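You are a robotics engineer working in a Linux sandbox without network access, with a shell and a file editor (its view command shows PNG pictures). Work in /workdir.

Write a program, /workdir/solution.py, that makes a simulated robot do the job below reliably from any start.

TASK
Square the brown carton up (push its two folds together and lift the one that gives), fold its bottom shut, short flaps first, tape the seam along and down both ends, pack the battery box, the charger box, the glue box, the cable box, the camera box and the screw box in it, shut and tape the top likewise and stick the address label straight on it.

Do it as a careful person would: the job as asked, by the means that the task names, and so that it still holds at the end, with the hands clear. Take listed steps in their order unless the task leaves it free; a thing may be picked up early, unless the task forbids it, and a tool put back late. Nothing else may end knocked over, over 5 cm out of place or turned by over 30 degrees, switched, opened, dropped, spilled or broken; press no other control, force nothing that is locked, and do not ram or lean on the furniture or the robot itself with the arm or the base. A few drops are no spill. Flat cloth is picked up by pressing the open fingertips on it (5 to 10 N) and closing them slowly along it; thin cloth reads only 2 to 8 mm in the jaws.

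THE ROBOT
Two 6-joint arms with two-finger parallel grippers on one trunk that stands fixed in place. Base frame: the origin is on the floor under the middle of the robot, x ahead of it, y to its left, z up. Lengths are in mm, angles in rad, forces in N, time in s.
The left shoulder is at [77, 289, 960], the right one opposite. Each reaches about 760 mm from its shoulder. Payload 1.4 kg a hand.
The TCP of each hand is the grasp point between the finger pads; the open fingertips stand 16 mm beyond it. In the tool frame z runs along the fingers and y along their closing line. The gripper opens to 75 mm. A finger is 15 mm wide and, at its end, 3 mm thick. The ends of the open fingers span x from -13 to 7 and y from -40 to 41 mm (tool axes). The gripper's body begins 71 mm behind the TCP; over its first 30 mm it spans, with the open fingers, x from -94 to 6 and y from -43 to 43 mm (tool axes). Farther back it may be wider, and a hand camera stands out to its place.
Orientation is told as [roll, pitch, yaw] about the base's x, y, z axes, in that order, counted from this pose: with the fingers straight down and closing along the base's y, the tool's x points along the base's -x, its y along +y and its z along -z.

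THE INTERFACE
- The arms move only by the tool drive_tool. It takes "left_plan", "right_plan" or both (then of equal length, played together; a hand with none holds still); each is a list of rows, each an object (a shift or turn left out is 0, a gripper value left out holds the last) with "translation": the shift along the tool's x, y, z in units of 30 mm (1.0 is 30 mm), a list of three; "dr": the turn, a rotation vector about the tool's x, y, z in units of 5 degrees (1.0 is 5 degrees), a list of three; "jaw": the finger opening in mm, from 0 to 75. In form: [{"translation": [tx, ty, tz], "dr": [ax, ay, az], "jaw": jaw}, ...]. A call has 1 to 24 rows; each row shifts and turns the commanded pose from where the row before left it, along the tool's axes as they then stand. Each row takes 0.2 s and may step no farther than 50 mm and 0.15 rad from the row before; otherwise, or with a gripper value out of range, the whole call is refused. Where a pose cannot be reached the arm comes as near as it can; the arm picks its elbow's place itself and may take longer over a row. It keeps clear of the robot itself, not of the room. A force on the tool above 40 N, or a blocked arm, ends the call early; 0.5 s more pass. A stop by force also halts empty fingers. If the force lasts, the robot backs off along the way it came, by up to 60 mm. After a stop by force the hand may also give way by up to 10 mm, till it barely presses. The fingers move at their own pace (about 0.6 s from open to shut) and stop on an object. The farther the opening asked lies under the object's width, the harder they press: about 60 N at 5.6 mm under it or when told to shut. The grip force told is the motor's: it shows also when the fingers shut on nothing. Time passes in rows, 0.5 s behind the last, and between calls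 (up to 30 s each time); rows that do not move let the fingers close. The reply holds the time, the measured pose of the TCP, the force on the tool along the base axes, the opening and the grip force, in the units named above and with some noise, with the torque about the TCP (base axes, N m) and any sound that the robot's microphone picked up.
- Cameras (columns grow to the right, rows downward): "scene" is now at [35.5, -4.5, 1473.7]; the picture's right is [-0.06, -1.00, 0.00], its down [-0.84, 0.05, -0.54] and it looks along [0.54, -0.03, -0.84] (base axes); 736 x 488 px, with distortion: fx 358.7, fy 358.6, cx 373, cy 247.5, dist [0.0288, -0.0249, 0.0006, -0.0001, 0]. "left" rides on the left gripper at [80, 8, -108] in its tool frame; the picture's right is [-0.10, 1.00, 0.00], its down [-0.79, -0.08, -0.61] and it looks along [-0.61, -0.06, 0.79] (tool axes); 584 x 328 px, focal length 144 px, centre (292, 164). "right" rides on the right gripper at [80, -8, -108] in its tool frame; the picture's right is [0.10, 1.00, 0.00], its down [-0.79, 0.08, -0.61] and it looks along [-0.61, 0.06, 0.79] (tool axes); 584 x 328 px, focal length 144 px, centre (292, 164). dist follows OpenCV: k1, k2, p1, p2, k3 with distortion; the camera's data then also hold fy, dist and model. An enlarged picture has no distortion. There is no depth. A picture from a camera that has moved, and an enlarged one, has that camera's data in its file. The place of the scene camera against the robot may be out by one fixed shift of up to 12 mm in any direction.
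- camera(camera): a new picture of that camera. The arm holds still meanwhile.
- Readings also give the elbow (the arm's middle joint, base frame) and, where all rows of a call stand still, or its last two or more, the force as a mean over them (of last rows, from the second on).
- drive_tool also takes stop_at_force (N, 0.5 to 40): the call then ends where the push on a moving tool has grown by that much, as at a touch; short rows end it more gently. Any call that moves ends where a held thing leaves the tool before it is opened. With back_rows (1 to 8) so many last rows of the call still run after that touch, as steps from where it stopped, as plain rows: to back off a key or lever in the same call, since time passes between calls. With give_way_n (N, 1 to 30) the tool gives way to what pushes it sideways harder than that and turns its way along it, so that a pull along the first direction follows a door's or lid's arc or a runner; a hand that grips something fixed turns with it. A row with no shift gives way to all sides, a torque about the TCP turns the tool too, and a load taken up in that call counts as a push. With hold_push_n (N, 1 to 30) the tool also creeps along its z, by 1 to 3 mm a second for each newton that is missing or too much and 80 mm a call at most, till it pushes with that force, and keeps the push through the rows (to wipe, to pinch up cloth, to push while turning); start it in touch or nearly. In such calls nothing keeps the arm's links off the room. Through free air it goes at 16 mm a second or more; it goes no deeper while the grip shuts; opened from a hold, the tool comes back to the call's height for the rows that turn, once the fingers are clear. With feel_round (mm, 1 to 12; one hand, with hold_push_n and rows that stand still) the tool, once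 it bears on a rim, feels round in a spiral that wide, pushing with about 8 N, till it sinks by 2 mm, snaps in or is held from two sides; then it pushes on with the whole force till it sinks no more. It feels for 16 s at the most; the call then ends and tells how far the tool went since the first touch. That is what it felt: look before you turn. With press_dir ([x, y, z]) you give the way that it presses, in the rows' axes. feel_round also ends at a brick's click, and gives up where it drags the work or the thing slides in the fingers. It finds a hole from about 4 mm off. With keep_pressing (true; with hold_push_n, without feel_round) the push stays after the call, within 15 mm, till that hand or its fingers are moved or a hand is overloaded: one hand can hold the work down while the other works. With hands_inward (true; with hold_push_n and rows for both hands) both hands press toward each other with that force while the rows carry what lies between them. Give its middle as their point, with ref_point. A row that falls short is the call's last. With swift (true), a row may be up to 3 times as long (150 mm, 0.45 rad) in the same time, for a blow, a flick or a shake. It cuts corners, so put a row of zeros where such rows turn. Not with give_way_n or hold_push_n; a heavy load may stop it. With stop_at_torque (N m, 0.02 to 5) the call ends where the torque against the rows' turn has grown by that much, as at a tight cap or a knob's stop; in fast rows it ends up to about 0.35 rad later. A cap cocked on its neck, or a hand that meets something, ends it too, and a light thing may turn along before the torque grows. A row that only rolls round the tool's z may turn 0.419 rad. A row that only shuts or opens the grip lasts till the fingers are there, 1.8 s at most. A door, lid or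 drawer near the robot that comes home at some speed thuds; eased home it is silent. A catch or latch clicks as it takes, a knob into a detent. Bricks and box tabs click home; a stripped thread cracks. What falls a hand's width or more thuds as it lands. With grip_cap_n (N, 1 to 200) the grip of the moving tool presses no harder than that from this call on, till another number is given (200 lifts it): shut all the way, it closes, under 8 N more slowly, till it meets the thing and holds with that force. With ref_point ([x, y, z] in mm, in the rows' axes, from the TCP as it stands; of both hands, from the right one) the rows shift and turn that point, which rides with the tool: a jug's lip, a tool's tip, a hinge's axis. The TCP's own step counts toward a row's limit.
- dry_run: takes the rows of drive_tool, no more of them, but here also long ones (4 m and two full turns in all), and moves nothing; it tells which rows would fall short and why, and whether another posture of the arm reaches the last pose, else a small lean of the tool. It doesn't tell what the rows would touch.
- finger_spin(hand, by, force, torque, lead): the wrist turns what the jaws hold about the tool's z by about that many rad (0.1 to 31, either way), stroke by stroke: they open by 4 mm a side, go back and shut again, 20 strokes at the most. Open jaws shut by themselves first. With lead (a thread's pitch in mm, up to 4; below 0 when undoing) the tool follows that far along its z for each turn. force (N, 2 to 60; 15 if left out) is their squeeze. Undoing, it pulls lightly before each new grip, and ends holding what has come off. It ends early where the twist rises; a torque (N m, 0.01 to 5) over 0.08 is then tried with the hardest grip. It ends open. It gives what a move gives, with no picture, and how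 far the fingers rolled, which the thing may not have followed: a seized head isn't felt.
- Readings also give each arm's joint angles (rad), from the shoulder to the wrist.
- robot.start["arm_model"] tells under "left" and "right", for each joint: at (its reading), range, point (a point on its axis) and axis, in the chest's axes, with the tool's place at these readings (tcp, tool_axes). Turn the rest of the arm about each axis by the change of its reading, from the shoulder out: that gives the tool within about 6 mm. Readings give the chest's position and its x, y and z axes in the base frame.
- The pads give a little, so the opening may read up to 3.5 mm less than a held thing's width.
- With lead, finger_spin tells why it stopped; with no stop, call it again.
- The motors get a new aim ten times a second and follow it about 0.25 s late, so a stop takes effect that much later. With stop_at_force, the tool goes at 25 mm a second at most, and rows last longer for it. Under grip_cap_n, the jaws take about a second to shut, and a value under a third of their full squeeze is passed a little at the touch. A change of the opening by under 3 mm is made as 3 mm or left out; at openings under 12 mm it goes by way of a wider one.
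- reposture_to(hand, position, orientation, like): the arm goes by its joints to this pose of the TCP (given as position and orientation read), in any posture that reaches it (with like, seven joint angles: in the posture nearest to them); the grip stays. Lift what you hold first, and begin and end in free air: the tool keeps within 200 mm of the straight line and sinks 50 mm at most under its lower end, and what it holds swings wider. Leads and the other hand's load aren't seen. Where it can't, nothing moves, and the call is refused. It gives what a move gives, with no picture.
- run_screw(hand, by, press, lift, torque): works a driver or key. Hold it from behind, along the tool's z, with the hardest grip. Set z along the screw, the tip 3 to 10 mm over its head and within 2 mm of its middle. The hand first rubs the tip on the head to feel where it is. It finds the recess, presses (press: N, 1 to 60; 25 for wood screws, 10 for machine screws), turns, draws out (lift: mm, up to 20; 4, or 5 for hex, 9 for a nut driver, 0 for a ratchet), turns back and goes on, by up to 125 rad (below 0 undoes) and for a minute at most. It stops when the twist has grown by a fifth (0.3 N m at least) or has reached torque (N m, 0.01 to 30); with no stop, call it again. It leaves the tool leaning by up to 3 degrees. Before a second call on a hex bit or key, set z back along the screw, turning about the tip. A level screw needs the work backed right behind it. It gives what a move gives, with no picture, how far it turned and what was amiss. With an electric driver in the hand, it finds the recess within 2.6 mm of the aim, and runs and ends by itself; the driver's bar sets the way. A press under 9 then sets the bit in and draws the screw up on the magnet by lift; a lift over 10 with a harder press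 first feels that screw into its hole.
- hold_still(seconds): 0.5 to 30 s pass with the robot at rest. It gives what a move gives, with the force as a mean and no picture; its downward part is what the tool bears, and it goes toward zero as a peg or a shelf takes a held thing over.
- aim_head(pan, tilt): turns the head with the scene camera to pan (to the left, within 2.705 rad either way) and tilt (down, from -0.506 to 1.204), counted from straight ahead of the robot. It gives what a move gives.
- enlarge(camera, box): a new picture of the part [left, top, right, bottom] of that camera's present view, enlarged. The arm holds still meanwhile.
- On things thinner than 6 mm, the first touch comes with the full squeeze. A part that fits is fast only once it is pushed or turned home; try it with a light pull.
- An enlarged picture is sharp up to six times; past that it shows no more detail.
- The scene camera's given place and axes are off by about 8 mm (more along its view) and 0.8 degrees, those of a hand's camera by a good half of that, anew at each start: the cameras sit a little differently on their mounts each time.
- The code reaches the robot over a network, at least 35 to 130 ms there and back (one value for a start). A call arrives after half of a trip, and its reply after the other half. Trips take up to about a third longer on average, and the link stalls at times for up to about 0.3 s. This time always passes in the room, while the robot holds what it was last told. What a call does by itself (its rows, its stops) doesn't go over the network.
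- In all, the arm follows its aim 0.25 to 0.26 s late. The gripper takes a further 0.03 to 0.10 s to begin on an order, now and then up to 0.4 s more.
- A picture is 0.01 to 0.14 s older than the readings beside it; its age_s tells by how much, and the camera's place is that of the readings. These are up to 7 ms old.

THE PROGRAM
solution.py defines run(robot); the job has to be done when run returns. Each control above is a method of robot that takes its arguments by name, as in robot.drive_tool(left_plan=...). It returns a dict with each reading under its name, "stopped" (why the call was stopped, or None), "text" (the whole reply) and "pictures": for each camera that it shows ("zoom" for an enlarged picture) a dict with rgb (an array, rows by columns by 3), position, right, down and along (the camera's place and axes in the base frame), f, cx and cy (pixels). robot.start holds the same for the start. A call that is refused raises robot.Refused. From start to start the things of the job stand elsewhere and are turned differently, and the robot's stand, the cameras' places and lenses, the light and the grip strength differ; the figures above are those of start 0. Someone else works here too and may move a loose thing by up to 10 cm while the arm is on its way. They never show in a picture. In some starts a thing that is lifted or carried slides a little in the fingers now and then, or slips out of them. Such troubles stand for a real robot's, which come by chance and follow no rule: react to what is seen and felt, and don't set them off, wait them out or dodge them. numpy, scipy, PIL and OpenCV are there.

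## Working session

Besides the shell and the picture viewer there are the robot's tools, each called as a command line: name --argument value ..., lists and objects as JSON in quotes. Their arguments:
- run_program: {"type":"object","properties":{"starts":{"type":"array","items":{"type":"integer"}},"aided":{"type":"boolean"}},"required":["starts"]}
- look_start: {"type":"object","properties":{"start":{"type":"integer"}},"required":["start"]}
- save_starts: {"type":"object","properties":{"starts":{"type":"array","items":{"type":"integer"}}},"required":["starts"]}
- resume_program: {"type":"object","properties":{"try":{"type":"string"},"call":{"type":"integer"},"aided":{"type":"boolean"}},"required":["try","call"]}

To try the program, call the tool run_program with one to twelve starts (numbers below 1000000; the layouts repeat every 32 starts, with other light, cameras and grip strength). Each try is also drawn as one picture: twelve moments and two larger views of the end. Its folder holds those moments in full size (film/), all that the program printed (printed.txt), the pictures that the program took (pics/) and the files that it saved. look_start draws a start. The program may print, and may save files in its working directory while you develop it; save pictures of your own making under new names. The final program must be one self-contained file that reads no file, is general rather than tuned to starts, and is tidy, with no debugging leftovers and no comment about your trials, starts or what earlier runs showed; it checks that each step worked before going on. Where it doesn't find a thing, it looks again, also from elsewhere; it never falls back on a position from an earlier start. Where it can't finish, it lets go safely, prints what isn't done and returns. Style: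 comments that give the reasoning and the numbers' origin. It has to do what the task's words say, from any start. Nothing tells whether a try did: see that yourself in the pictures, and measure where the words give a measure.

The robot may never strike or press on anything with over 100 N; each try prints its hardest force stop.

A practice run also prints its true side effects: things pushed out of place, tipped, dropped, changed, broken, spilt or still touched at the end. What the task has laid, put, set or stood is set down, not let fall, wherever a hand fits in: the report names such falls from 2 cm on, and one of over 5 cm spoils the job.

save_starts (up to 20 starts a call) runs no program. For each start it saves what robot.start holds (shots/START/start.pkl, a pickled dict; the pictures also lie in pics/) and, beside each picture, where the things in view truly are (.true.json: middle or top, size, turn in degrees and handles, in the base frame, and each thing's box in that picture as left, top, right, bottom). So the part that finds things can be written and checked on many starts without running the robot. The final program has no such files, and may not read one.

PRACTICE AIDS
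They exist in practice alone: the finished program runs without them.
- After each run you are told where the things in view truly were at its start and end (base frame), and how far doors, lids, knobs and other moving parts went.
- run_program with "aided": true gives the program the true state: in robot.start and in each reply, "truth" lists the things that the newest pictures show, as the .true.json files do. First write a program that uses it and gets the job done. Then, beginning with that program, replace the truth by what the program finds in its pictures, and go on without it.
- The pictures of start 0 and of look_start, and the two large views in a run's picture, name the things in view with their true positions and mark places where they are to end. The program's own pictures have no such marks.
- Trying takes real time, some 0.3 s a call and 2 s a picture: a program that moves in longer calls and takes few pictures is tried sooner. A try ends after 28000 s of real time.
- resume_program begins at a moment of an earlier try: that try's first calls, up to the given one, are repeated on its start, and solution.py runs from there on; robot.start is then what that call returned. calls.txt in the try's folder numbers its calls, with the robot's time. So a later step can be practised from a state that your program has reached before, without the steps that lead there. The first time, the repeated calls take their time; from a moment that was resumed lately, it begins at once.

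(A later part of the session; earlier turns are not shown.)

run_program --starts '[1033,1036,1039,1040,1041,1043,1045,1046,1048,1049]'

```text
start 1033: the program ran to its end; ended at 1338 s after 746 calls; force stops 0; side effects: none; picture: runs/121_start1033/film.png
truly, at the start (base frame, mm): brown carton middle [390.0, -105.0, 742.0], turned -90.0 degrees; battery box middle [288.0, 334.0, 749.0], turned -87.0 degrees; brown carton inside top [345.0, -105.0, 828.0], turned -90.0 degrees; charger box middle [507.0, 279.0, 757.0], turned 3.0 degrees; glue box middle [406.0, 192.0, 753.0], turned 133.0 degrees; cable box middle [430.0, 85.0, 752.0], turned -6.0 degrees; camera box middle [228.0, 168.0, 751.0], turned -123.0 degrees; screw box middle [307.0, 113.0, 750.0], turned 71.0 degrees; address label middle [565.0, 150.0, 815.0], turned -90.0 degrees; brown carton left bottom flap middle [300.0, -70.0, 749.0], turned to 0.0 degrees (shut 90.0, open 0.0); brown carton front bottom flap middle [296.0, -105.0, 742.0], turned to 0.0 degrees (shut 90.0, open 0.0); brown carton left wall middle [390.0, -70.0, 749.0], turned to 2.0 degrees (shut 90.0, open 0.0); label feeder middle [591.0, 150.0, 777.0], turned -90.0 degrees; brown carton back bottom flap middle [296.0, -275.0, 752.0], turned to 0.0 degrees (shut 90.0, open 0.0); brown carton left top flap middle [480.0, -70.0, 749.0], turned to 0.0 degrees (shut 90.0, open 0.0); brown carton front top flap middle [484.0, -105.0, 742.0], turned to 0.0 degrees (shut 90.0, open 0.0)
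truly, at the end (base frame, mm): brown carton middle [505.0, -37.0, 792.0], turned -46.0 degrees; address label middle [416.0, -135.0, 845.0], turned -136.0 degrees; red tape gun middle [390.0, -567.0, 769.0], turned -6.0 degrees
truly, parts that move: brown carton left bottom flap turns from 90 (shut) to 0 (open) degrees: 0 at the start, 0 to 160.9 on the way, 89.7 at the end; brown carton front bottom flap turns from 90 (shut) to 0 (open) degrees: 0 at the start, -0.1 to 90.3 on the way, 90 at the end; brown carton left wall turns from 90 (shut) to 0 (open) degrees: 2 at the start, 2 to 92.9 on the way, 92 at the end; brown carton back bottom flap turns from 90 (shut) to 0 (open) degrees: 0 at the start, 0 to 90.4 on the way, 90 at the end; brown carton left top flap turns from 90 (shut) to 0 (open) degrees: 0 at the start, 0 to 150.9 on the way, 90 at the end; brown carton front top flap turns from 90 (shut) to 0 (open) degrees: 0 at the start, 0 to 90.3 on the way, 90.2 at the end; brown carton back wall turns from 90 (shut) to 0 (open) degrees: 178 at the start, 45 to 178 on the way, 88 at the end; brown carton back top flap turns from 90 (shut) to 0 (open) degrees: 0 at the start, 0 to 90.3 on the way, 90.1 at the end
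The parcel is packed, taped and labelled.

start 1036: the program ran to its end; ended at 1371 s after 796 calls; force stops 0; side effects: none; picture: runs/121_start1036/film.png
truly, at the start (base frame, mm): battery box middle [282.0, 36.0, 749.0], turned -70.0 degrees; brown carton inside top [398.0, -137.0, 828.0], turned -91.0 degrees; charger box middle [276.0, 149.0, 757.0], turned -127.0 degrees; glue box middle [397.0, 314.0, 753.0], turned -144.0 degrees; cable box middle [410.0, 71.0, 752.0], turned -25.0 degrees; camera box middle [247.0, -91.0, 751.0], turned 128.0 degrees; screw box middle [434.0, 192.0, 750.0], turned -148.0 degrees; address label middle [620.0, 85.0, 815.0], turned -100.0 degrees; brown carton left bottom flap middle [354.0, -101.0, 749.0], turned to 0.0 degrees (shut 90.0, open 0.0); brown carton front bottom flap middle [349.0, -136.0, 742.0], turned to 0.0 degrees (shut 90.0, open 0.0); brown carton left wall middle [444.0, -102.0, 749.0], turned to 2.0 degrees (shut 90.0, open 0.0); brown carton back bottom flap middle [346.0, -306.0, 752.0], turned to 0.0 degrees (shut 90.0, open 0.0); brown carton left top flap middle [533.0, -104.0, 749.0], turned to 0.0 degrees (shut 90.0, open 0.0); brown carton back wall middle [440.0, -307.0, 752.0], turned to 178.0 degrees (shut 90.0, open 0.0); brown carton front top flap middle [537.0, -139.0, 742.0], turned to 0.0 degrees (shut 90.0, open 0.0); label feeder middle [646.0, 80.0, 777.0], turned -100.0 degrees
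truly, at the end (base frame, mm): brown carton middle [491.0, -47.0, 792.0], turned -46.0 degrees; address label middle [403.0, -152.0, 845.0], turned -137.0 degrees; red tape gun middle [398.0, -537.0, 769.0], turned 26.0 degrees
truly, parts that move: brown carton left bottom flap turns from 90 (shut) to 0 (open) degrees: 0 at the start, 0 to 161.1 on the way, 89.7 at the end; brown carton front bottom flap turns from 90 (shut) to 0 (open) degrees: 0 at the start, -1.9 to 90.4 on the way, 90 at the end; brown carton left wall turns from 90 (shut) to 0 (open) degrees: 2 at the start, 2 to 92.9 on the way, 91.6 at the end; brown carton back bottom flap turns from 90 (shut) to 0 (open) degrees: 0 at the start, -1.8 to 90.5 on the way, 90 at the end; brown carton left top flap turns from 90 (shut) to 0 (open) degrees: 0 at the start, 0 to 154.4 on the way, 91.1 at the end; brown carton back wall turns from 90 (shut) to 0 (open) degrees: 178 at the start, 45 to 178 on the way, 88.4 at the end; brown carton front top flap turns from 90 (shut) to 0 (open) degrees: 0 at the start, -0.4 to 90.3 on the way, 90.2 at the end; brown carton back top flap turns from 90 (shut) to 0 (open) degrees: 0 at the start, -2.7 to 90.3 on the way, 90.1 at the end
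stick the label on: the label has stayed on its feeder
The parcel is packed, taped and labelled.

start 1039: the program ran to its end; ended at 1842 s after 982 calls; force stops 0; side effects: none; picture: runs/121_start1039/film.png
truly, at the start (base frame, mm): brown carton middle [495.0, -231.0, 742.0], turned -76.0 degrees; battery box middle [428.0, 159.0, 749.0], turned 4.0 degrees; brown carton inside top [452.0, -242.0, 828.0], turned -76.0 degrees; charger box middle [525.0, 56.0, 757.0], turned 91.0 degrees; glue box middle [490.0, 362.0, 753.0], turned -143.0 degrees; cable box middle [618.0, 113.0, 752.0], turned -106.0 degrees; camera box middle [493.0, 264.0, 751.0], turned -168.0 degrees; screw box middle [611.0, -43.0, 750.0], turned -157.0 degrees; address label middle [596.0, 263.0, 815.0], turned -95.0 degrees; brown carton left bottom flap middle [399.0, -219.0, 749.0], turned to 0.0 degrees (shut 90.0, open 0.0); brown carton front bottom flap middle [404.0, -254.0, 742.0], turned to 0.0 degrees (shut 90.0, open 0.0); brown carton left wall middle [486.0, -197.0, 749.0], turned to 2.0 degrees (shut 90.0, open 0.0); brown carton left top flap middle [573.0, -175.0, 749.0], turned to 0.0 degrees (shut 90.0, open 0.0); label feeder middle [622.0, 261.0, 777.0], turned -95.0 degrees; brown carton back bottom flap middle [446.0, -419.0, 752.0], turned to 0.0 degrees (shut 90.0, open 0.0); brown carton back wall middle [537.0, -396.0, 752.0], turned to 178.0 degrees (shut 90.0, open 0.0)
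truly, at the end (base frame, mm): brown carton middle [378.0, -151.0, 876.0], turned -47.0 degrees; battery box middle [408.0, 249.0, 749.0], turned 0.0 degrees; brown carton inside top [441.0, -92.0, 921.0], turned -47.0 degrees; charger box middle [375.0, 433.0, 757.0], turned 91.0 degrees; glue box middle [490.0, 362.0, 753.0], turned -143.0 degrees; cable box middle [391.0, 173.0, 752.0], turned 1.0 degrees; camera box middle [377.0, 339.0, 751.0], turned 90.0 degrees; screw box middle [450.0, 428.0, 750.0], turned -96.0 degrees; address label middle [596.0, 263.0, 815.0], turned -95.0 degrees
truly, parts that move: brown carton left bottom flap turns from 90 (shut) to 0 (open) degrees: 0 at the start, -1.6 to 155 on the way, 93.6 at the end; brown carton front bottom flap turns from 90 (shut) to 0 (open) degrees: 0 at the start, -0.1 to 90.4 on the way, 90.3 at the end; brown carton left wall turns from 90 (shut) to 0 (open) degrees: 2 at the start, 2 to 94.3 on the way, 91.4 at the end; brown carton left top flap turns from 90 (shut) to 0 (open) degrees: 0 at the start, -0.7 to 0.4 on the way, -0.2 at the end; brown carton back bottom flap turns from 90 (shut) to 0 (open) degrees: 0 at the start, 0 to 90.4 on the way, 90.4 at the end; brown carton back wall turns from 90 (shut) to 0 (open) degrees: 178 at the start, 45 to 178 on the way, 88.6 at the end; brown carton front top flap turns from 90 (shut) to 0 (open) degrees: 0 at the start, -1.4 to 1.4 on the way, -1.1 at the end; brown carton back top flap turns from 90 (shut) to 0 (open) degrees: 0 at the start, 0 to 0.3 on the way, 0.3 at the end
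square the carton up: the right hand cannot reach [ 453. -548.  783.]
square the carton up: the flat carton does not follow the fingers
square the carton up: the flat carton does not follow the fingers
tape the bottom: a move was cut short (row 3 (row 3: the arm would meet the other arm; short by 6.0 mm and 0.017 rad))
backing off: a move was cut short (row 1 (row 1: the arm would meet the other arm; short by 7.0 mm and 0.0 rad))
tape the bottom: a move was cut short (row 2 (row 2: the arm would meet the other arm; short by 4.0 mm and 0.017 rad))
backing off: a move was cut short (row 1 (row 1: the arm would meet the other arm; short by 8.0 mm and 0.0 rad))
tape the bottom: a move was cut short (row 2 (row 2: the arm would meet the other arm; short by 6.0 mm and 0.017 rad))
backing off: a move was cut short (row 1 (row 1: the arm would meet the other arm; short by 6.0 mm and 0.0 rad))
tape the bottom: a move was cut short (row 3 (row 3: the arm would meet the other arm; short by 5.0 mm and 0.017 rad))
backing off: a move was cut short (row 1 (row 1: the arm would meet the other arm; short by 14.0 mm and 0.017 rad))
tape the bottom: a move was cut short (row 4 (row 4: the arm would meet the other arm; short by 6.0 mm and 0.017 rad))
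backing off: a move was cut short (row 1 (row 1: the arm would meet the other arm; short by 15.0 mm and 0.017 rad))
tape the bottom: a move was cut short (row 3 (row 3: the arm would meet the other arm; short by 5.0 mm and 0.017 rad))
Not done: tape the bottom; stand it upright; pack the battery box; pack the charger box; pack the glue box; pack the cable box; pack the camera box; pack the screw box; fold the top flaps; tape the top; stick the label on

start 1040: the program ran to its end; ended at 1333 s after 770 calls; force stops 0; side effects: none; picture: runs/121_start1040/film.png
truly, at the start (base frame, mm): brown carton middle [472.0, -89.0, 742.0], turned -79.0 degrees; battery box middle [499.0, 136.0, 749.0], turned -145.0 degrees; brown carton inside top [429.0, -98.0, 828.0], turned -79.0 degrees; charger box middle [501.0, 250.0, 757.0], turned -119.0 degrees; glue box middle [520.0, 388.0, 753.0], turned -87.0 degrees; cable box middle [605.0, 242.0, 752.0], turned -1.0 degrees; camera box middle [602.0, 405.0, 751.0], turned -20.0 degrees; screw box middle [403.0, 315.0, 750.0], turned -59.0 degrees; address label middle [754.0, 227.0, 815.0], turned -60.0 degrees; brown carton left bottom flap middle [377.0, -72.0, 749.0], turned to 0.0 degrees (shut 90.0, open 0.0); brown carton front bottom flap middle [380.0, -107.0, 742.0], turned to 0.0 degrees (shut 90.0, open 0.0); brown carton left wall middle [466.0, -54.0, 749.0], turned to 2.0 degrees (shut 90.0, open 0.0); brown carton back bottom flap middle [414.0, -274.0, 752.0], turned to 0.0 degrees (shut 90.0, open 0.0); brown carton left top flap middle [554.0, -37.0, 749.0], turned to 0.0 degrees (shut 90.0, open 0.0); brown carton front top flap middle [565.0, -71.0, 742.0], turned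 to 0.0 degrees (shut 90.0, open 0.0); brown carton back wall middle [506.0, -256.0, 752.0], turned to 178.0 degrees (shut 90.0, open 0.0)
truly, at the end (base frame, mm): brown carton middle [497.0, -44.0, 792.0], turned -46.0 degrees; address label middle [410.0, -139.0, 845.0], turned -136.0 degrees
truly, parts that move: brown carton left bottom flap turns from 90 (shut) to 0 (open) degrees: 0 at the start, 0 to 152.4 on the way, 89.7 at the end; brown carton front bottom flap turns from 90 (shut) to 0 (open) degrees: 0 at the start, -0.1 to 90.4 on the way, 90 at the end; brown carton left wall turns from 90 (shut) to 0 (open) degrees: 2 at the start, 2 to 93 on the way, 89.7 at the end; brown carton back bottom flap turns from 90 (shut) to 0 (open) degrees: 0 at the start, 0 to 90.4 on the way, 90 at the end; brown carton left top flap turns from 90 (shut) to 0 (open) degrees: 0 at the start, -0.2 to 158.8 on the way, 93.8 at the end; brown carton front top flap turns from 90 (shut) to 0 (open) degrees: 0 at the start, -1.5 to 90.5 on the way, 90.1 at the end; brown carton back wall turns from 90 (shut) to 0 (open) degrees: 178 at the start, 45 to 178 on the way, 90.3 at the end; brown carton back top flap turns from 90 (shut) to 0 (open) degrees: 0 at the start, 0 to 90.5 on the way, 90.2 at the end
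make room: the camera did not come down at its new place
The parcel is packed, taped and labelled.

start 1041: the program ran to its end; ended at 1281 s after 715 calls; force stops 0; side effects: none; picture: runs/121_start1041/film.png
truly, at the start (base frame, mm): brown carton middle [521.0, -122.0, 742.0], turned -105.0 degrees; battery box middle [440.0, 125.0, 749.0], turned -5.0 degrees; brown carton inside top [478.0, -110.0, 828.0], turned -105.0 degrees; charger box middle [372.0, 358.0, 757.0], turned 110.0 degrees; glue box middle [646.0, 340.0, 753.0], turned 147.0 degrees; cable box middle [500.0, 373.0, 752.0], turned -43.0 degrees; camera box middle [488.0, 252.0, 751.0], turned -101.0 degrees; screw box middle [588.0, 140.0, 750.0], turned -66.0 degrees; address label middle [699.0, 165.0, 815.0], turned -111.0 degrees; brown carton front bottom flap middle [431.0, -97.0, 742.0], turned to 0.0 degrees (shut 90.0, open 0.0); brown carton left bottom flap middle [444.0, -64.0, 749.0], turned to 0.0 degrees (shut 90.0, open 0.0); brown carton back bottom flap middle [385.0, -261.0, 752.0], turned to 0.0 degrees (shut 90.0, open 0.0); brown carton left wall middle [530.0, -88.0, 749.0], turned to 2.0 degrees (shut 90.0, open 0.0); brown carton back wall middle [476.0, -286.0, 752.0], turned to 178.0 degrees (shut 90.0, open 0.0); brown carton left top flap middle [617.0, -112.0, 749.0], turned to 0.0 degrees (shut 90.0, open 0.0); brown carton back top flap middle [566.0, -311.0, 752.0], turned to 0.0 degrees (shut 90.0, open 0.0)
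truly, at the end (base frame, mm): brown carton middle [511.0, -23.0, 792.0], turned -42.0 degrees; address label middle [431.0, -126.0, 845.0], turned -132.0 degrees
truly, parts that move: brown carton front bottom flap turns from 90 (shut) to 0 (open) degrees: 0 at the start, -0.1 to 90.4 on the way, 90 at the end; brown carton left bottom flap turns from 90 (shut) to 0 (open) degrees: 0 at the start, 0 to 158.5 on the way, 89.7 at the end; brown carton back bottom flap turns from 90 (shut) to 0 (open) degrees: 0 at the start, 0 to 90.4 on the way, 90 at the end; brown carton left wall turns from 90 (shut) to 0 (open) degrees: 2 at the start, 2 to 93.7 on the way, 91.7 at the end; brown carton back wall turns from 90 (shut) to 0 (open) degrees: 178 at the start, 45 to 178 on the way, 88.3 at the end; brown carton left top flap turns from 90 (shut) to 0 (open) degrees: 0 at the start, 0 to 154.7 on the way, 91.4 at the end; brown carton back top flap turns from 90 (shut) to 0 (open) degrees: 0 at the start, 0 to 90.3 on the way, 90.2 at the end; brown carton right bottom flap turns from 90 (shut) to 0 (open) degrees: -0 at the start, -0 to 154.8 on the way, 89.7 at the end
The parcel is packed, taped and labelled.

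start 1043: the program ran to its end; ended at 1351 s after 779 calls; force stops 0; side effects: none; picture: runs/121_start1043/film.png
truly, at the start (base frame, mm): brown carton middle [482.0, -23.0, 742.0], turned -75.0 degrees; battery box middle [333.0, 139.0, 749.0], turned -29.0 degrees; brown carton inside top [439.0, -35.0, 828.0], turned -75.0 degrees; charger box middle [343.0, 254.0, 757.0], turned -23.0 degrees; glue box middle [514.0, 265.0, 753.0], turned 80.0 degrees; cable box middle [320.0, 376.0, 752.0], turned -53.0 degrees; camera box middle [673.0, 101.0, 751.0], turned -119.0 degrees; screw box middle [440.0, 265.0, 750.0], turned 91.0 degrees; address label middle [633.0, 225.0, 815.0], turned -80.0 degrees; brown carton left bottom flap middle [386.0, -13.0, 749.0], turned to 0.0 degrees (shut 90.0, open 0.0); brown carton front bottom flap middle [391.0, -48.0, 742.0], turned to 0.0 degrees (shut 90.0, open 0.0); brown carton back bottom flap middle [436.0, -211.0, 752.0], turned to 0.0 degrees (shut 90.0, open 0.0); brown carton left wall middle [473.0, 11.0, 749.0], turned to 2.0 degrees (shut 90.0, open 0.0); label feeder middle [659.0, 230.0, 777.0], turned -80.0 degrees; brown carton back wall middle [526.0, -187.0, 752.0], turned to 178.0 degrees (shut 90.0, open 0.0); brown carton left top flap middle [560.0, 34.0, 749.0], turned to 0.0 degrees (shut 90.0, open 0.0)
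truly, at the end (base frame, mm): brown carton middle [494.0, -39.0, 792.0], turned -46.0 degrees; address label middle [405.0, -137.0, 845.0], turned -136.0 degrees
truly, parts that move: brown carton left bottom flap turns from 90 (shut) to 0 (open) degrees: 0 at the start, 0 to 156.9 on the way, 89.7 at the end; brown carton front bottom flap turns from 90 (shut) to 0 (open) degrees: 0 at the start, -0.1 to 90.4 on the way, 90 at the end; brown carton back bottom flap turns from 90 (shut) to 0 (open) degrees: 0 at the start, 0 to 90.4 on the way, 90 at the end; brown carton left wall turns from 90 (shut) to 0 (open) degrees: 2 at the start, 2 to 93.8 on the way, 88.8 at the end; brown carton back wall turns from 90 (shut) to 0 (open) degrees: 178 at the start, 45 to 178 on the way, 91.2 at the end; brown carton left top flap turns from 90 (shut) to 0 (open) degrees: 0 at the start, 0 to 156.6 on the way, 92.5 at the end; brown carton front top flap turns from 90 (shut) to 0 (open) degrees: 0 at the start, 0 to 90.4 on the way, 90.3 at the end; brown carton back top flap turns from 90 (shut) to 0 (open) degrees: 0 at the start, 0 to 90.3 on the way, 90.2 at the end
tape the top: the tape does not run along the seam and down both ends
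The parcel is packed, taped and labelled.

start 1045: the program ran to its end; ended at 1307 s after 715 calls; force stops 0; side effects: none; picture: runs/121_start1045/film.png
truly, at the start (base frame, mm): brown carton middle [437.0, -212.0, 742.0], turned -85.0 degrees; battery box middle [446.0, 323.0, 749.0], turned 21.0 degrees; brown carton inside top [393.0, -216.0, 828.0], turned -85.0 degrees; charger box middle [381.0, 109.0, 757.0], turned 30.0 degrees; glue box middle [269.0, 248.0, 753.0], turned -77.0 degrees; cable box middle [470.0, 202.0, 752.0], turned 80.0 degrees; camera box middle [277.0, -26.0, 751.0], turned 117.0 degrees; screw box middle [425.0, 12.0, 750.0], turned -100.0 degrees; address label middle [578.0, 50.0, 815.0], turned -88.0 degrees; brown carton left bottom flap middle [345.0, -185.0, 749.0], turned to 0.0 degrees (shut 90.0, open 0.0); brown carton front bottom flap middle [344.0, -220.0, 742.0], turned to 0.0 degrees (shut 90.0, open 0.0); brown carton left wall middle [435.0, -177.0, 749.0], turned to 2.0 degrees (shut 90.0, open 0.0); brown carton left top flap middle [524.0, -170.0, 749.0], turned to 0.0 degrees (shut 90.0, open 0.0); brown carton back bottom flap middle [358.0, -389.0, 752.0], turned to 0.0 degrees (shut 90.0, open 0.0); label feeder middle [604.0, 51.0, 777.0], turned -88.0 degrees; brown carton back wall middle [451.0, -382.0, 752.0], turned to 178.0 degrees (shut 90.0, open 0.0)
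truly, at the end (base frame, mm): brown carton middle [483.0, -59.0, 792.0], turned -49.0 degrees; address label middle [391.0, -155.0, 845.0], turned -138.0 degrees; red tape gun middle [384.0, -573.0, 769.0], turned -5.0 degrees
truly, parts that move: brown carton left bottom flap turns from 90 (shut) to 0 (open) degrees: 0 at the start, -1.1 to 151.4 on the way, 89.7 at the end; brown carton front bottom flap turns from 90 (shut) to 0 (open) degrees: 0 at the start, -0.1 to 90.4 on the way, 90 at the end; brown carton left wall turns from 90 (shut) to 0 (open) degrees: 2 at the start, 2 to 93.1 on the way, 89.5 at the end; brown carton left top flap turns from 90 (shut) to 0 (open) degrees: 0 at the start, 0 to 153 on the way, 90.6 at the end; brown carton back bottom flap turns from 90 (shut) to 0 (open) degrees: 0 at the start, 0 to 90.4 on the way, 90 at the end; brown carton back wall turns from 90 (shut) to 0 (open) degrees: 178 at the start, 45 to 178 on the way, 90.5 at the end; brown carton front top flap turns from 90 (shut) to 0 (open) degrees: 0 at the start, -0.1 to 90.3 on the way, 90.3 at the end; brown carton back top flap turns from 90 (shut) to 0 (open) degrees: 0 at the start, 0 to 90.3 on the way, 90.1 at the end
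The parcel is packed, taped and labelled.

start 1046: the program ran to its end; ended at 1316 s after 718 calls; force stops 0; side effects: none; picture: runs/121_start1046/film.png
truly, at the start (base frame, mm): brown carton middle [406.0, -47.0, 742.0], turned -84.0 degrees; battery box middle [335.0, 135.0, 749.0], turned 2.0 degrees; brown carton inside top [362.0, -52.0, 828.0], turned -84.0 degrees; charger box middle [294.0, 380.0, 757.0], turned -99.0 degrees; glue box middle [314.0, 270.0, 753.0], turned 29.0 degrees; cable box middle [465.0, 135.0, 752.0], turned -2.0 degrees; camera box middle [558.0, 332.0, 751.0], turned -69.0 degrees; screw box middle [432.0, 246.0, 750.0], turned -150.0 degrees; address label middle [615.0, 200.0, 815.0], turned -90.0 degrees; brown carton left bottom flap middle [313.0, -22.0, 749.0], turned to 0.0 degrees (shut 90.0, open 0.0); brown carton front bottom flap middle [313.0, -58.0, 742.0], turned to 0.0 degrees (shut 90.0, open 0.0); brown carton left wall middle [402.0, -12.0, 749.0], turned to 2.0 degrees (shut 90.0, open 0.0); brown carton left top flap middle [491.0, -2.0, 749.0], turned to 0.0 degrees (shut 90.0, open 0.0); brown carton back bottom flap middle [331.0, -226.0, 752.0], turned to 0.0 degrees (shut 90.0, open 0.0); brown carton front top flap middle [499.0, -37.0, 742.0], turned to 0.0 degrees (shut 90.0, open 0.0); brown carton back wall middle [425.0, -216.0, 752.0], turned to 178.0 degrees (shut 90.0, open 0.0)
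truly, at the end (base frame, mm): brown carton middle [509.0, -19.0, 792.0], turned -45.0 degrees; address label middle [422.0, -117.0, 845.0], turned -135.0 degrees; red tape gun middle [447.0, -515.0, 769.0], turned -7.0 degrees
truly, parts that move: brown carton left bottom flap turns from 90 (shut) to 0 (open) degrees: 0 at the start, 0 to 161 on the way, 89.7 at the end; brown carton front bottom flap turns from 90 (shut) to 0 (open) degrees: 0 at the start, -0.1 to 90.4 on the way, 90 at the end; brown carton left wall turns from 90 (shut) to 0 (open) degrees: 2 at the start, 2 to 93 on the way, 92 at the end; brown carton left top flap turns from 90 (shut) to 0 (open) degrees: 0 at the start, 0 to 155.3 on the way, 91.9 at the end; brown carton back bottom flap turns from 90 (shut) to 0 (open) degrees: 0 at the start, 0 to 90.4 on the way, 90 at the end; brown carton front top flap turns from 90 (shut) to 0 (open) degrees: 0 at the start, -0.1 to 90.3 on the way, 90.2 at the end; brown carton back wall turns from 90 (shut) to 0 (open) degrees: 178 at the start, 45 to 178 on the way, 88 at the end; brown carton back top flap turns from 90 (shut) to 0 (open) degrees: 0 at the start, 0 to 90.3 on the way, 90.2 at the end
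The parcel is packed, taped and labelled.

start 1048: the program ran to its end; ended at 1365 s after 774 calls; force stops 0; side effects: none; picture: runs/121_start1048/film.png
truly, at the start (base frame, mm): brown carton middle [460.0, -189.0, 742.0], turned -74.0 degrees; battery box middle [487.0, 22.0, 749.0], turned 153.0 degrees; brown carton inside top [417.0, -201.0, 828.0], turned -74.0 degrees; charger box middle [323.0, 5.0, 757.0], turned 103.0 degrees; glue box middle [449.0, 125.0, 753.0], turned 155.0 degrees; cable box middle [571.0, 145.0, 752.0], turned 16.0 degrees; camera box middle [327.0, 138.0, 751.0], turned 152.0 degrees; screw box middle [316.0, 231.0, 750.0], turned 23.0 degrees; address label middle [626.0, 26.0, 815.0], turned -119.0 degrees; brown carton left bottom flap middle [364.0, -180.0, 749.0], turned to 0.0 degrees (shut 90.0, open 0.0); brown carton front bottom flap middle [370.0, -215.0, 742.0], turned to 0.1 degrees (shut 90.0, open 0.0); brown carton left wall middle [451.0, -155.0, 749.0], turned to 2.0 degrees (shut 90.0, open 0.0); brown carton back bottom flap middle [417.0, -378.0, 752.0], turned to 0.0 degrees (shut 90.0, open 0.0); brown carton left top flap middle [537.0, -130.0, 749.0], turned to 0.0 degrees (shut 90.0, open 0.0); brown carton back wall middle [507.0, -352.0, 752.0], turned to 178.0 degrees (shut 90.0, open 0.0); brown carton front top flap middle [551.0, -163.0, 742.0], turned to 0.0 degrees (shut 90.0, open 0.0)
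truly, at the end (base frame, mm): brown carton middle [489.0, -50.0, 792.0], turned -47.0 degrees; address label middle [400.0, -147.0, 845.0], turned -137.0 degrees; red tape gun middle [471.0, -574.0, 769.0], turned 5.0 degrees
truly, parts that move: brown carton left bottom flap turns from 90 (shut) to 0 (open) degrees: 0 at the start, -0.7 to 162 on the way, 89.7 at the end; brown carton front bottom flap turns from 90 (shut) to 0 (open) degrees: 0.1 at the start, -1.8 to 90.4 on the way, 90 at the end; brown carton left wall turns from 90 (shut) to 0 (open) degrees: 2 at the start, 2 to 93.4 on the way, 90.6 at the end; brown carton back bottom flap turns from 90 (shut) to 0 (open) degrees: 0 at the start, -1.7 to 90.6 on the way, 90 at the end; brown carton left top flap turns from 90 (shut) to 0 (open) degrees: 0 at the start, 0 to 158.8 on the way, 95.3 at the end; brown carton back wall turns from 90 (shut) to 0 (open) degrees: 178 at the start, 45 to 178 on the way, 89.4 at the end; brown carton front top flap turns from 90 (shut) to 0 (open) degrees: 0 at the start, -0.4 to 90.4 on the way, 90.3 at the end; brown carton back top flap turns from 90 (shut) to 0 (open) degrees: -0.1 at the start, -0.8 to 90.5 on the way, 90.3 at the end
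The parcel is packed, taped and labelled.

start 1049: the program ran to its end; ended at 1280 s after 728 calls; force stops 0; side effects: none; picture: runs/121_start1049/film.png
truly, at the start (base frame, mm): battery box middle [387.0, 116.0, 749.0], turned -144.0 degrees; brown carton inside top [445.0, -105.0, 828.0], turned -90.0 degrees; charger box middle [601.0, 267.0, 757.0], turned 140.0 degrees; glue box middle [444.0, 211.0, 753.0], turned -178.0 degrees; cable box middle [515.0, 85.0, 752.0], turned -2.0 degrees; camera box middle [432.0, 336.0, 751.0], turned -15.0 degrees; screw box middle [550.0, 158.0, 750.0], turned -67.0 degrees; address label middle [665.0, 150.0, 815.0], turned -90.0 degrees; brown carton left bottom flap middle [400.0, -70.0, 749.0], turned to 0.0 degrees (shut 90.0, open 0.0); brown carton front bottom flap middle [396.0, -105.0, 742.0], turned to 0.0 degrees (shut 90.0, open 0.0); brown carton left wall middle [490.0, -70.0, 749.0], turned to 2.0 degrees (shut 90.0, open 0.0); brown carton back bottom flap middle [396.0, -275.0, 752.0], turned to 0.0 degrees (shut 90.0, open 0.0); brown carton back wall middle [490.0, -275.0, 752.0], turned to 178.0 degrees (shut 90.0, open 0.0); brown carton left top flap middle [580.0, -70.0, 749.0], turned to 0.0 degrees (shut 90.0, open 0.0); brown carton front top flap middle [584.0, -105.0, 742.0], turned to 0.0 degrees (shut 90.0, open 0.0); brown carton back top flap middle [584.0, -275.0, 752.0], turned to 0.0 degrees (shut 90.0, open 0.0)
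truly, at the end (base frame, mm): brown carton middle [520.0, -20.0, 792.0], turned -42.0 degrees; address label middle [439.0, -118.0, 845.0], turned -131.0 degrees; red tape gun middle [491.0, -563.0, 769.0], turned -9.0 degrees
truly, parts that move: brown carton left bottom flap turns from 90 (shut) to 0 (open) degrees: 0 at the start, -0.3 to 159.1 on the way, 89.7 at the end; brown carton front bottom flap turns from 90 (shut) to 0 (open) degrees: 0 at the start, -0.1 to 90.4 on the way, 90 at the end; brown carton left wall turns from 90 (shut) to 0 (open) degrees: 2 at the start, 2 to 93 on the way, 92 at the end; brown carton back bottom flap turns from 90 (shut) to 0 (open) degrees: 0 at the start, 0 to 90.4 on the way, 90 at the end; brown carton back wall turns from 90 (shut) to 0 (open) degrees: 178 at the start, 45 to 178 on the way, 88 at the end; brown carton left top flap turns from 90 (shut) to 0 (open) degrees: 0 at the start, -0.4 to 149.6 on the way, 90 at the end; brown carton front top flap turns from 90 (shut) to 0 (open) degrees: 0 at the start, 0 to 90.3 on the way, 90.2 at the end; brown carton back top flap turns from 90 (shut) to 0 (open) degrees: 0 at the start, 0 to 90.3 on the way, 90.1 at the end
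The parcel is packed, taped and labelled.
```

```bash
cd /workdir && wc -l src/*.py && grep -n 'EXC\|=====\|PLAN' runs/121_start1039/log.txt | cut -c1-260 | head -60
```

```text
   241 src/bot.py
   152 src/core.py
   110 src/dbg.py
   119 src/dev.py
    85 src/find.py
   884 src/job.py
   231 src/plan.py
   214 src/poses.py
    97 src/room.py
   303 src/scene.py
   215 src/see.py
   108 src/things.py
  2759 total
1:[  0    0] ===== look round
51:[ 48   84] PLAN [415. -20.   0.] [440. -95.  44.] [415. -20.   0.] [ 515. -220.   -8.] table [ 342. -856.  962.  473.] board [ 802.5 -326.5    8.7]
61:[ 48   84] ===== make room
215:[163  254] ===== square the carton up
274:[211  350]  EXC square_once Failed('the right hand cannot reach [ 453. -548.  783.]')
681:[563 1120] ===== turn its bottom up
717:[587 1162] ===== fold the bottom flaps
777:[638 1264] ===== tape the bottom
875:[708 1375]   EXC lay_tape Failed('a move was cut short (row 3 (row 3: the arm would meet the other arm; short by 6.0 mm and 0.017 rad))')
876:[708 1375]  EXC tape Failed('a move was cut short (row 3 (row 3: the arm would meet the other arm; short by 6.0 mm and 0.017 rad))')
881:[713 1379]  EXC back_off Failed('a move was cut short (row 1 (row 1: the arm would meet the other arm; short by 7.0 mm and 0.0 rad))')
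931:[754 1453]   EXC lay_tape Failed('a move was cut short (row 2 (row 2: the arm would meet the other arm; short by 4.0 mm and 0.017 rad))')
932:[754 1453]  EXC tape Failed('a move was cut short (row 2 (row 2: the arm would meet the other arm; short by 4.0 mm and 0.017 rad))')
937:[758 1457]  EXC back_off Failed('a move was cut short (row 1 (row 1: the arm would meet the other arm; short by 8.0 mm and 0.0 rad))')
988:[800 1533]   EXC lay_tape Failed('a move was cut short (row 2 (row 2: the arm would meet the other arm; short by 6.0 mm and 0.017 rad))')
989:[800 1533]  EXC tape Failed('a move was cut short (row 2 (row 2: the arm would meet the other arm; short by 6.0 mm and 0.017 rad))')
994:[805 1537]  EXC back_off Failed('a move was cut short (row 1 (row 1: the arm would meet the other arm; short by 6.0 mm and 0.0 rad))')
1048:[850 1615]   EXC lay_tape Failed('a move was cut short (row 3 (row 3: the arm would meet the other arm; short by 5.0 mm and 0.017 rad))')
1049:[850 1615]  EXC tape Failed('a move was cut short (row 3 (row 3: the arm would meet the other arm; short by 5.0 mm and 0.017 rad))')
1054:[854 1619]  EXC back_off Failed('a move was cut short (row 1 (row 1: the arm would meet the other arm; short by 14.0 mm and 0.017 rad))')
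1107:[897 1696]   EXC lay_tape Failed('a move was cut short (row 4 (row 4: the arm would meet the other arm; short by 6.0 mm and 0.017 rad))')
1108:[897 1696]  EXC tape Failed('a move was cut short (row 4 (row 4: the arm would meet the other arm; short by 6.0 mm and 0.017 rad))')
1113:[902 1700]  EXC back_off Failed('a move was cut short (row 1 (row 1: the arm would meet the other arm; short by 15.0 mm and 0.017 rad))')
1165:[945 1777]   EXC lay_tape Failed('a move was cut short (row 3 (row 3: the arm would meet the other arm; short by 5.0 mm and 0.017 rad))')
1166:[945 1777]  EXC tape Failed('a move was cut short (row 3 (row 3: the arm would meet the other arm; short by 5.0 mm and 0.017 rad))')
1171:[948 1781] ===== put the tape gun back
1219:[974 1834] ===== clear the hands
```

```bash
cd /workdir && cat src/bot.py
```

```text
class Failed(Exception):
    """A step could not be done; the text says which."""


def blend(a, b, t):
    return a[0] + (b[0] - a[0]) * t, a[1] @ from_rotvec(rotvec(a[1].T @ b[1]) * t)


def apart(a, b):
    """Distance (mm) and angle (degrees) between two poses."""
    return float(np.linalg.norm(a[0] - b[0])), math.degrees(np.linalg.norm(rotvec(a[1].T @ b[1])))


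# Each joint is a spring (N m per rad) with dry friction (the lag in rad at which it starts to move).
STIFFNESS = vec(80, 80, 80, 10, 10, 10)
EMPTY = np.zeros((0, 4))
TRIM_LIMIT = vec(20, 30, 30, 60, 60, 60) / 1000


def stiction(q):
    """The shoulder's friction grows with the load, that is with how far out the wrist is."""
    out = UPPER * math.sin(q[1]) + FORE * math.sin(q[1] + q[2] - FORE_BEND)
    return vec(4.5, 3.5 + 0.029 * abs(out), 9, 10, 9, 8) / 1000


class Arm:
    """One arm's wanted pose, and the command that makes the soft joints arrive there."""

    def __init__(self, hand, reply):
        self.hand = hand
        self.push = np.zeros(3)
        self.load = (0.0, np.zeros(3))
        self.point, self.carried = TIP, EMPTY
        self.zero, self.base = np.zeros(6), np.zeros(3)
        # Both grow more careful when the robot objects.
        self.longest_lead, self.off_the_stand = 78.0, 0.0
        self.restart(reply)

    def place(self, q):
        """Where the tool truly is at these joint readings."""
        p, R = pose_for(self.hand, q + self.zero)
        return p + self.base, R

    def joints(self, p, R):
        """The joint readings at which the tool truly has this pose."""
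        q = joints_for(self.hand, p - self.base, R)
        return None if q is None else q - self.zero

    def calibrate(self, error):
        self.zero, self.base = np.radians(error[:6]), error[6:].copy()
        self.goal = self.place(self.q)

    def restart(self, reply):
        self.sent = read_pose(reply, self.hand)
        self.q = read_joints(reply, self.hand)
        self.goal = self.place(self.q)
        self.drag, self.trim, self.push = np.zeros(6), np.zeros((2, 6)), np.zeros(3)

    def lever(self, q, point):
        """Joint torques per newton along x, y and z at this point of the tool frame."""
        J = jacobian(self.hand, q)
        return J[:3].T + np.cross(J[3:].T, pose_for(self.hand, q)[1] @ point / 1000)

    def bend(self, q, push):
        """How far each joint's spring is wound up by the load and by a push at the working point. The robot takes an
        arm for blocked that stays 0.25 rad or 100 mm behind its command, so the push is kept a good way below that."""
        wound = self.lever(q, self.load[1])[:, 2] * self.load[0] / STIFFNESS if self.load[0] else np.zeros(6)
        if np.any(push):
            pushing = self.lever(q, self.point) @ push / STIFFNESS
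            wound += pushing / max(1, np.abs(pushing).max() / 0.18, apart(pose_for(self.hand, q), pose_for(self.hand, q + pushing))[0] / self.longest_lead)
        return wound

    def lead(self):
        """How far each joint's command runs ahead for friction; trim corrects it for either way."""
        return self.drag * stiction(self.q) + (self.trim[0] * (1 - self.drag) + self.trim[1] * (1 + self.drag)) / 2

    def command(self, pose, push):
        q = self.joints(*pose)
        if q is None:
            raise Failed(f"the {self.hand} hand cannot reach {np.round(pose[0])}")
        self.drag = np.clip(self.drag + (q - self.q) / 0.003, -1, 1)
        self.goal, self.q, self.push = pose, q, push
        # The robot refuses a command that comes too near its stand; the push is then made weaker.
        for share in (1, 0.8, 0.6, 0.4):
            command = pose_for(self.hand, np.clip(q + self.lead() + self.bend(q, share * push), LOW + 0.004, HIGH - 0.004))
            if not np.any(push) or gap_to_stand(self.hand, command) > 2:
                break
        return command


class Arms:
    """Both arms, driven through absolute poses (position, orientation matrix) in the base frame."""

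    def __init__(self, robot):
        self.robot = robot
        self.reply = robot.start
        self.arm = {h: Arm(h, robot.start) for h in HANDS}
        self.waiting = None

    def start_afresh(self):
        """The rows count from the commanded pose, which a stop leaves only roughly known. A move by the joints to
        where the hand is (a little off, if that is too near the robot's stand) makes it known again."""
        for hand, arm in self.arm.items():
            p, R = read_pose(self.reply, hand)
            for away in (0, 15, 40):
                with contextlib.suppress(self.robot.Refused):
                    self.reply = self.robot.reposture_to(hand=hand, position=(p + away * unit(X + Z)).tolist(),
                                                         orientation=self.reply[hand + "_orientation"], like=self.reply[hand + "_joint angles"])
                    p = p + away * unit(X + Z)
                    break
            arm.restart(self.reply)
            arm.sent = p, R

    def pose(self, hand):
        return self.arm[hand].place(read_joints(self.reply, hand))

    def goal(self, hand):
        return self.arm[hand].goal

    def width(self, hand):
        return float(self.reply[hand + "_width"])

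    def lag(self, hand):
        """How far the working point is short of its goal."""
        return self.spot(hand, self.goal(hand)) - self.spot(hand)

    def play(self, paths, jaw=None, push=None, **options):
        """One pose a row for each hand, while the push (N) ramps to the given one."""
        count = len(next(iter(paths.values())))
        ramps = {h: (self.arm[h].push, np.array((push or {}).get(h, self.arm[h].push), float)) for h in paths}
        commands = self.waiting or [{h: self.arm[h].sent for h in paths}]
        for i in range(count):
            a = commands[-1]
            b = {h: self.arm[h].command(paths[h][i], f0 + (f1 - f0) * (i + 1) / count) for h, (f0, f1) in ramps.items()}
            # A row may be 50 mm and 8.6 degrees at most.
            n = max(1, *(math.ceil(max(d / 48, t / 8.4)) for d, t in (apart(a[h], b[h]) for h in paths)))
            commands += [{h: blend(a[h], b[h], (k + 1) / n) for h in paths} for k in range(n)]
        if not self.waiting:
            self.send_all(commands, jaw or {}, options)

    @contextlib.contextmanager
    def without_pause(self):
        """The moves of both hands that are made within are sent together."""
        commands = self.waiting = [both(lambda hand: self.arm[hand].sent)]
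        try:
            yield
        finally:
            self.waiting = None
        self.send_all(commands, {}, {})

    def send_all(self, commands, jaw, options):
        for first in range(0, len(commands) - 1, 24):
            self.send(commands[first:first + 25], jaw, options)

    def send(self, commands, jaw, options):
        """One call, from the first of these commands through the others."""
        plans = {}
        for hand in commands[0]:
            steps = [compose(inverse(a[hand]), b[hand]) for a, b in zip(commands, commands[1:])]
            plans[hand + "_plan"] = [{"translation": (p / 30).tolist(), "dr": (np.degrees(rotvec(R)) / 5).tolist()} for p, R in steps]
            if hand in jaw:
                plans[hand + "_plan"][0]["jaw"] = float(jaw[hand])
            self.arm[hand].sent = commands[-1][hand]
        self.reply = self.robot.drive_tool(**plans, **options)
        trouble = self.reply["stopped"] or " ".join(str(value) for key, value in self.reply.items() if "out of reach" in key)
        if trouble:
            for hand in commands[0]:
                if "blocked" in trouble and hand in trouble:
                    self.arm[hand].longest_lead -= 5
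                if "robot's body" in trouble:
                    self.arm[hand].off_the_stand = 8.0
            self.start_afresh()
            raise Failed(f"a move was cut short ({trouble})")

    def follow(self, ways, step=30.0, swing=7.0, rows=1, **options):
        """Go straight from pose to pose, at most step mm and swing degrees a row; hands keep in step."""
        paths = {h: [] for h in ways}
        last = {h: self.goal(h) for h in ways}
        for i in range(len(next(iter(ways.values())))):
            n = max(rows, *(math.ceil(max(d / step, t / swing) - 1e-6) for d, t in (apart(last[h], w[i]) for h, w in ways.items())))
            for h, w in ways.items():
                paths[h] += [blend(last[h], w[i], (k + 1) / n) for k in range(n)]
                last[h] = w[i]
        self.play(paths, **options)

    def line(self, hand, pose, jaw=None, push=None, **options):
        self.follow({hand: [pose]}, jaw=None if jaw is None else {hand: jaw},
                    push=None if push is None else {hand: push}, **options)

    def together(self, pose_of, push_of=None, **options):
        """Both hands go straight to their poses; pose and push are functions of the hand."""
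        self.follow(both(lambda hand: [pose_of(hand)]), push=push_of and both(push_of), **options)

    def shift(self, hand, by, **options):
        self.line(hand, shifted(self.goal(hand), by), **options)

    def arc(self, hand, stops, pace=1.0):
        """The poses, a row apart, as the joints turn evenly from one of these joint readings to the next."""
        path = []
        for a, b in zip(stops, stops[1:]):
            for n in itertools.count(max(1, int(np.abs(b - a).max() / 0.15))):
                leg = [self.arm[hand].place(a + (b - a) * k / n) for k in range(n + 1)]
                if all(d < 38 * pace and t < 7.2 * pace for d, t in map(apart, leg, leg[1:])):
                    break
            path += leg[1:]
        return path

    def settle(self, *hands, within=1.5, tries=4):
        """In free air: lead each joint on by what it still lacks."""
        for _ in range(tries):
            off = [h for h in hands if np.any(np.array(apart(self.pose(h), self.goal(h))) > (within, max(0.6, within / 2)))]
            if not off:
                return
            for hand in off:
                arm = self.arm[hand]
                lack = arm.q - read_joints(self.reply, hand)
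                lack[np.abs(lack) < (0.0015, 0.0015, 0.0015, 0.003, 0.003, 0.005)] = 0
                arm.trim = np.clip(arm.trim + lack * np.array([arm.drag < -0.9, arm.drag > 0.9]), -TRIM_LIMIT, TRIM_LIMIT)
                arm.drag = np.where(lack != 0, np.sign(lack), arm.drag)
            self.play({h: [self.goal(h)] for h in off})

    def spot(self, hand, pose=None):
        """Where the working point (fingertip, roller) is, now or at the given pose."""
        p, R = pose or self.pose(hand)
        return p + R @ self.arm[hand].point

    def bear(self, hand, pose, push, **options):
        """Press down on something. The goal then goes to the height at which the hand has come to rest, so that it
        presses with just that push."""
        self.line(hand, pose, push=push, **options)
        for _ in range(2):
            self.shift(hand, -np.clip(self.lag(hand)[2], -8, 8) * Z, rows=2)

    def hold(self, seconds):
        self.reply = self.robot.hold_still(seconds=seconds)

    def grip(self, hand, jaw, **options):
        self.play({hand: [self.goal(hand)]}, jaw={hand: jaw}, **options)
        return self.width(hand)
```

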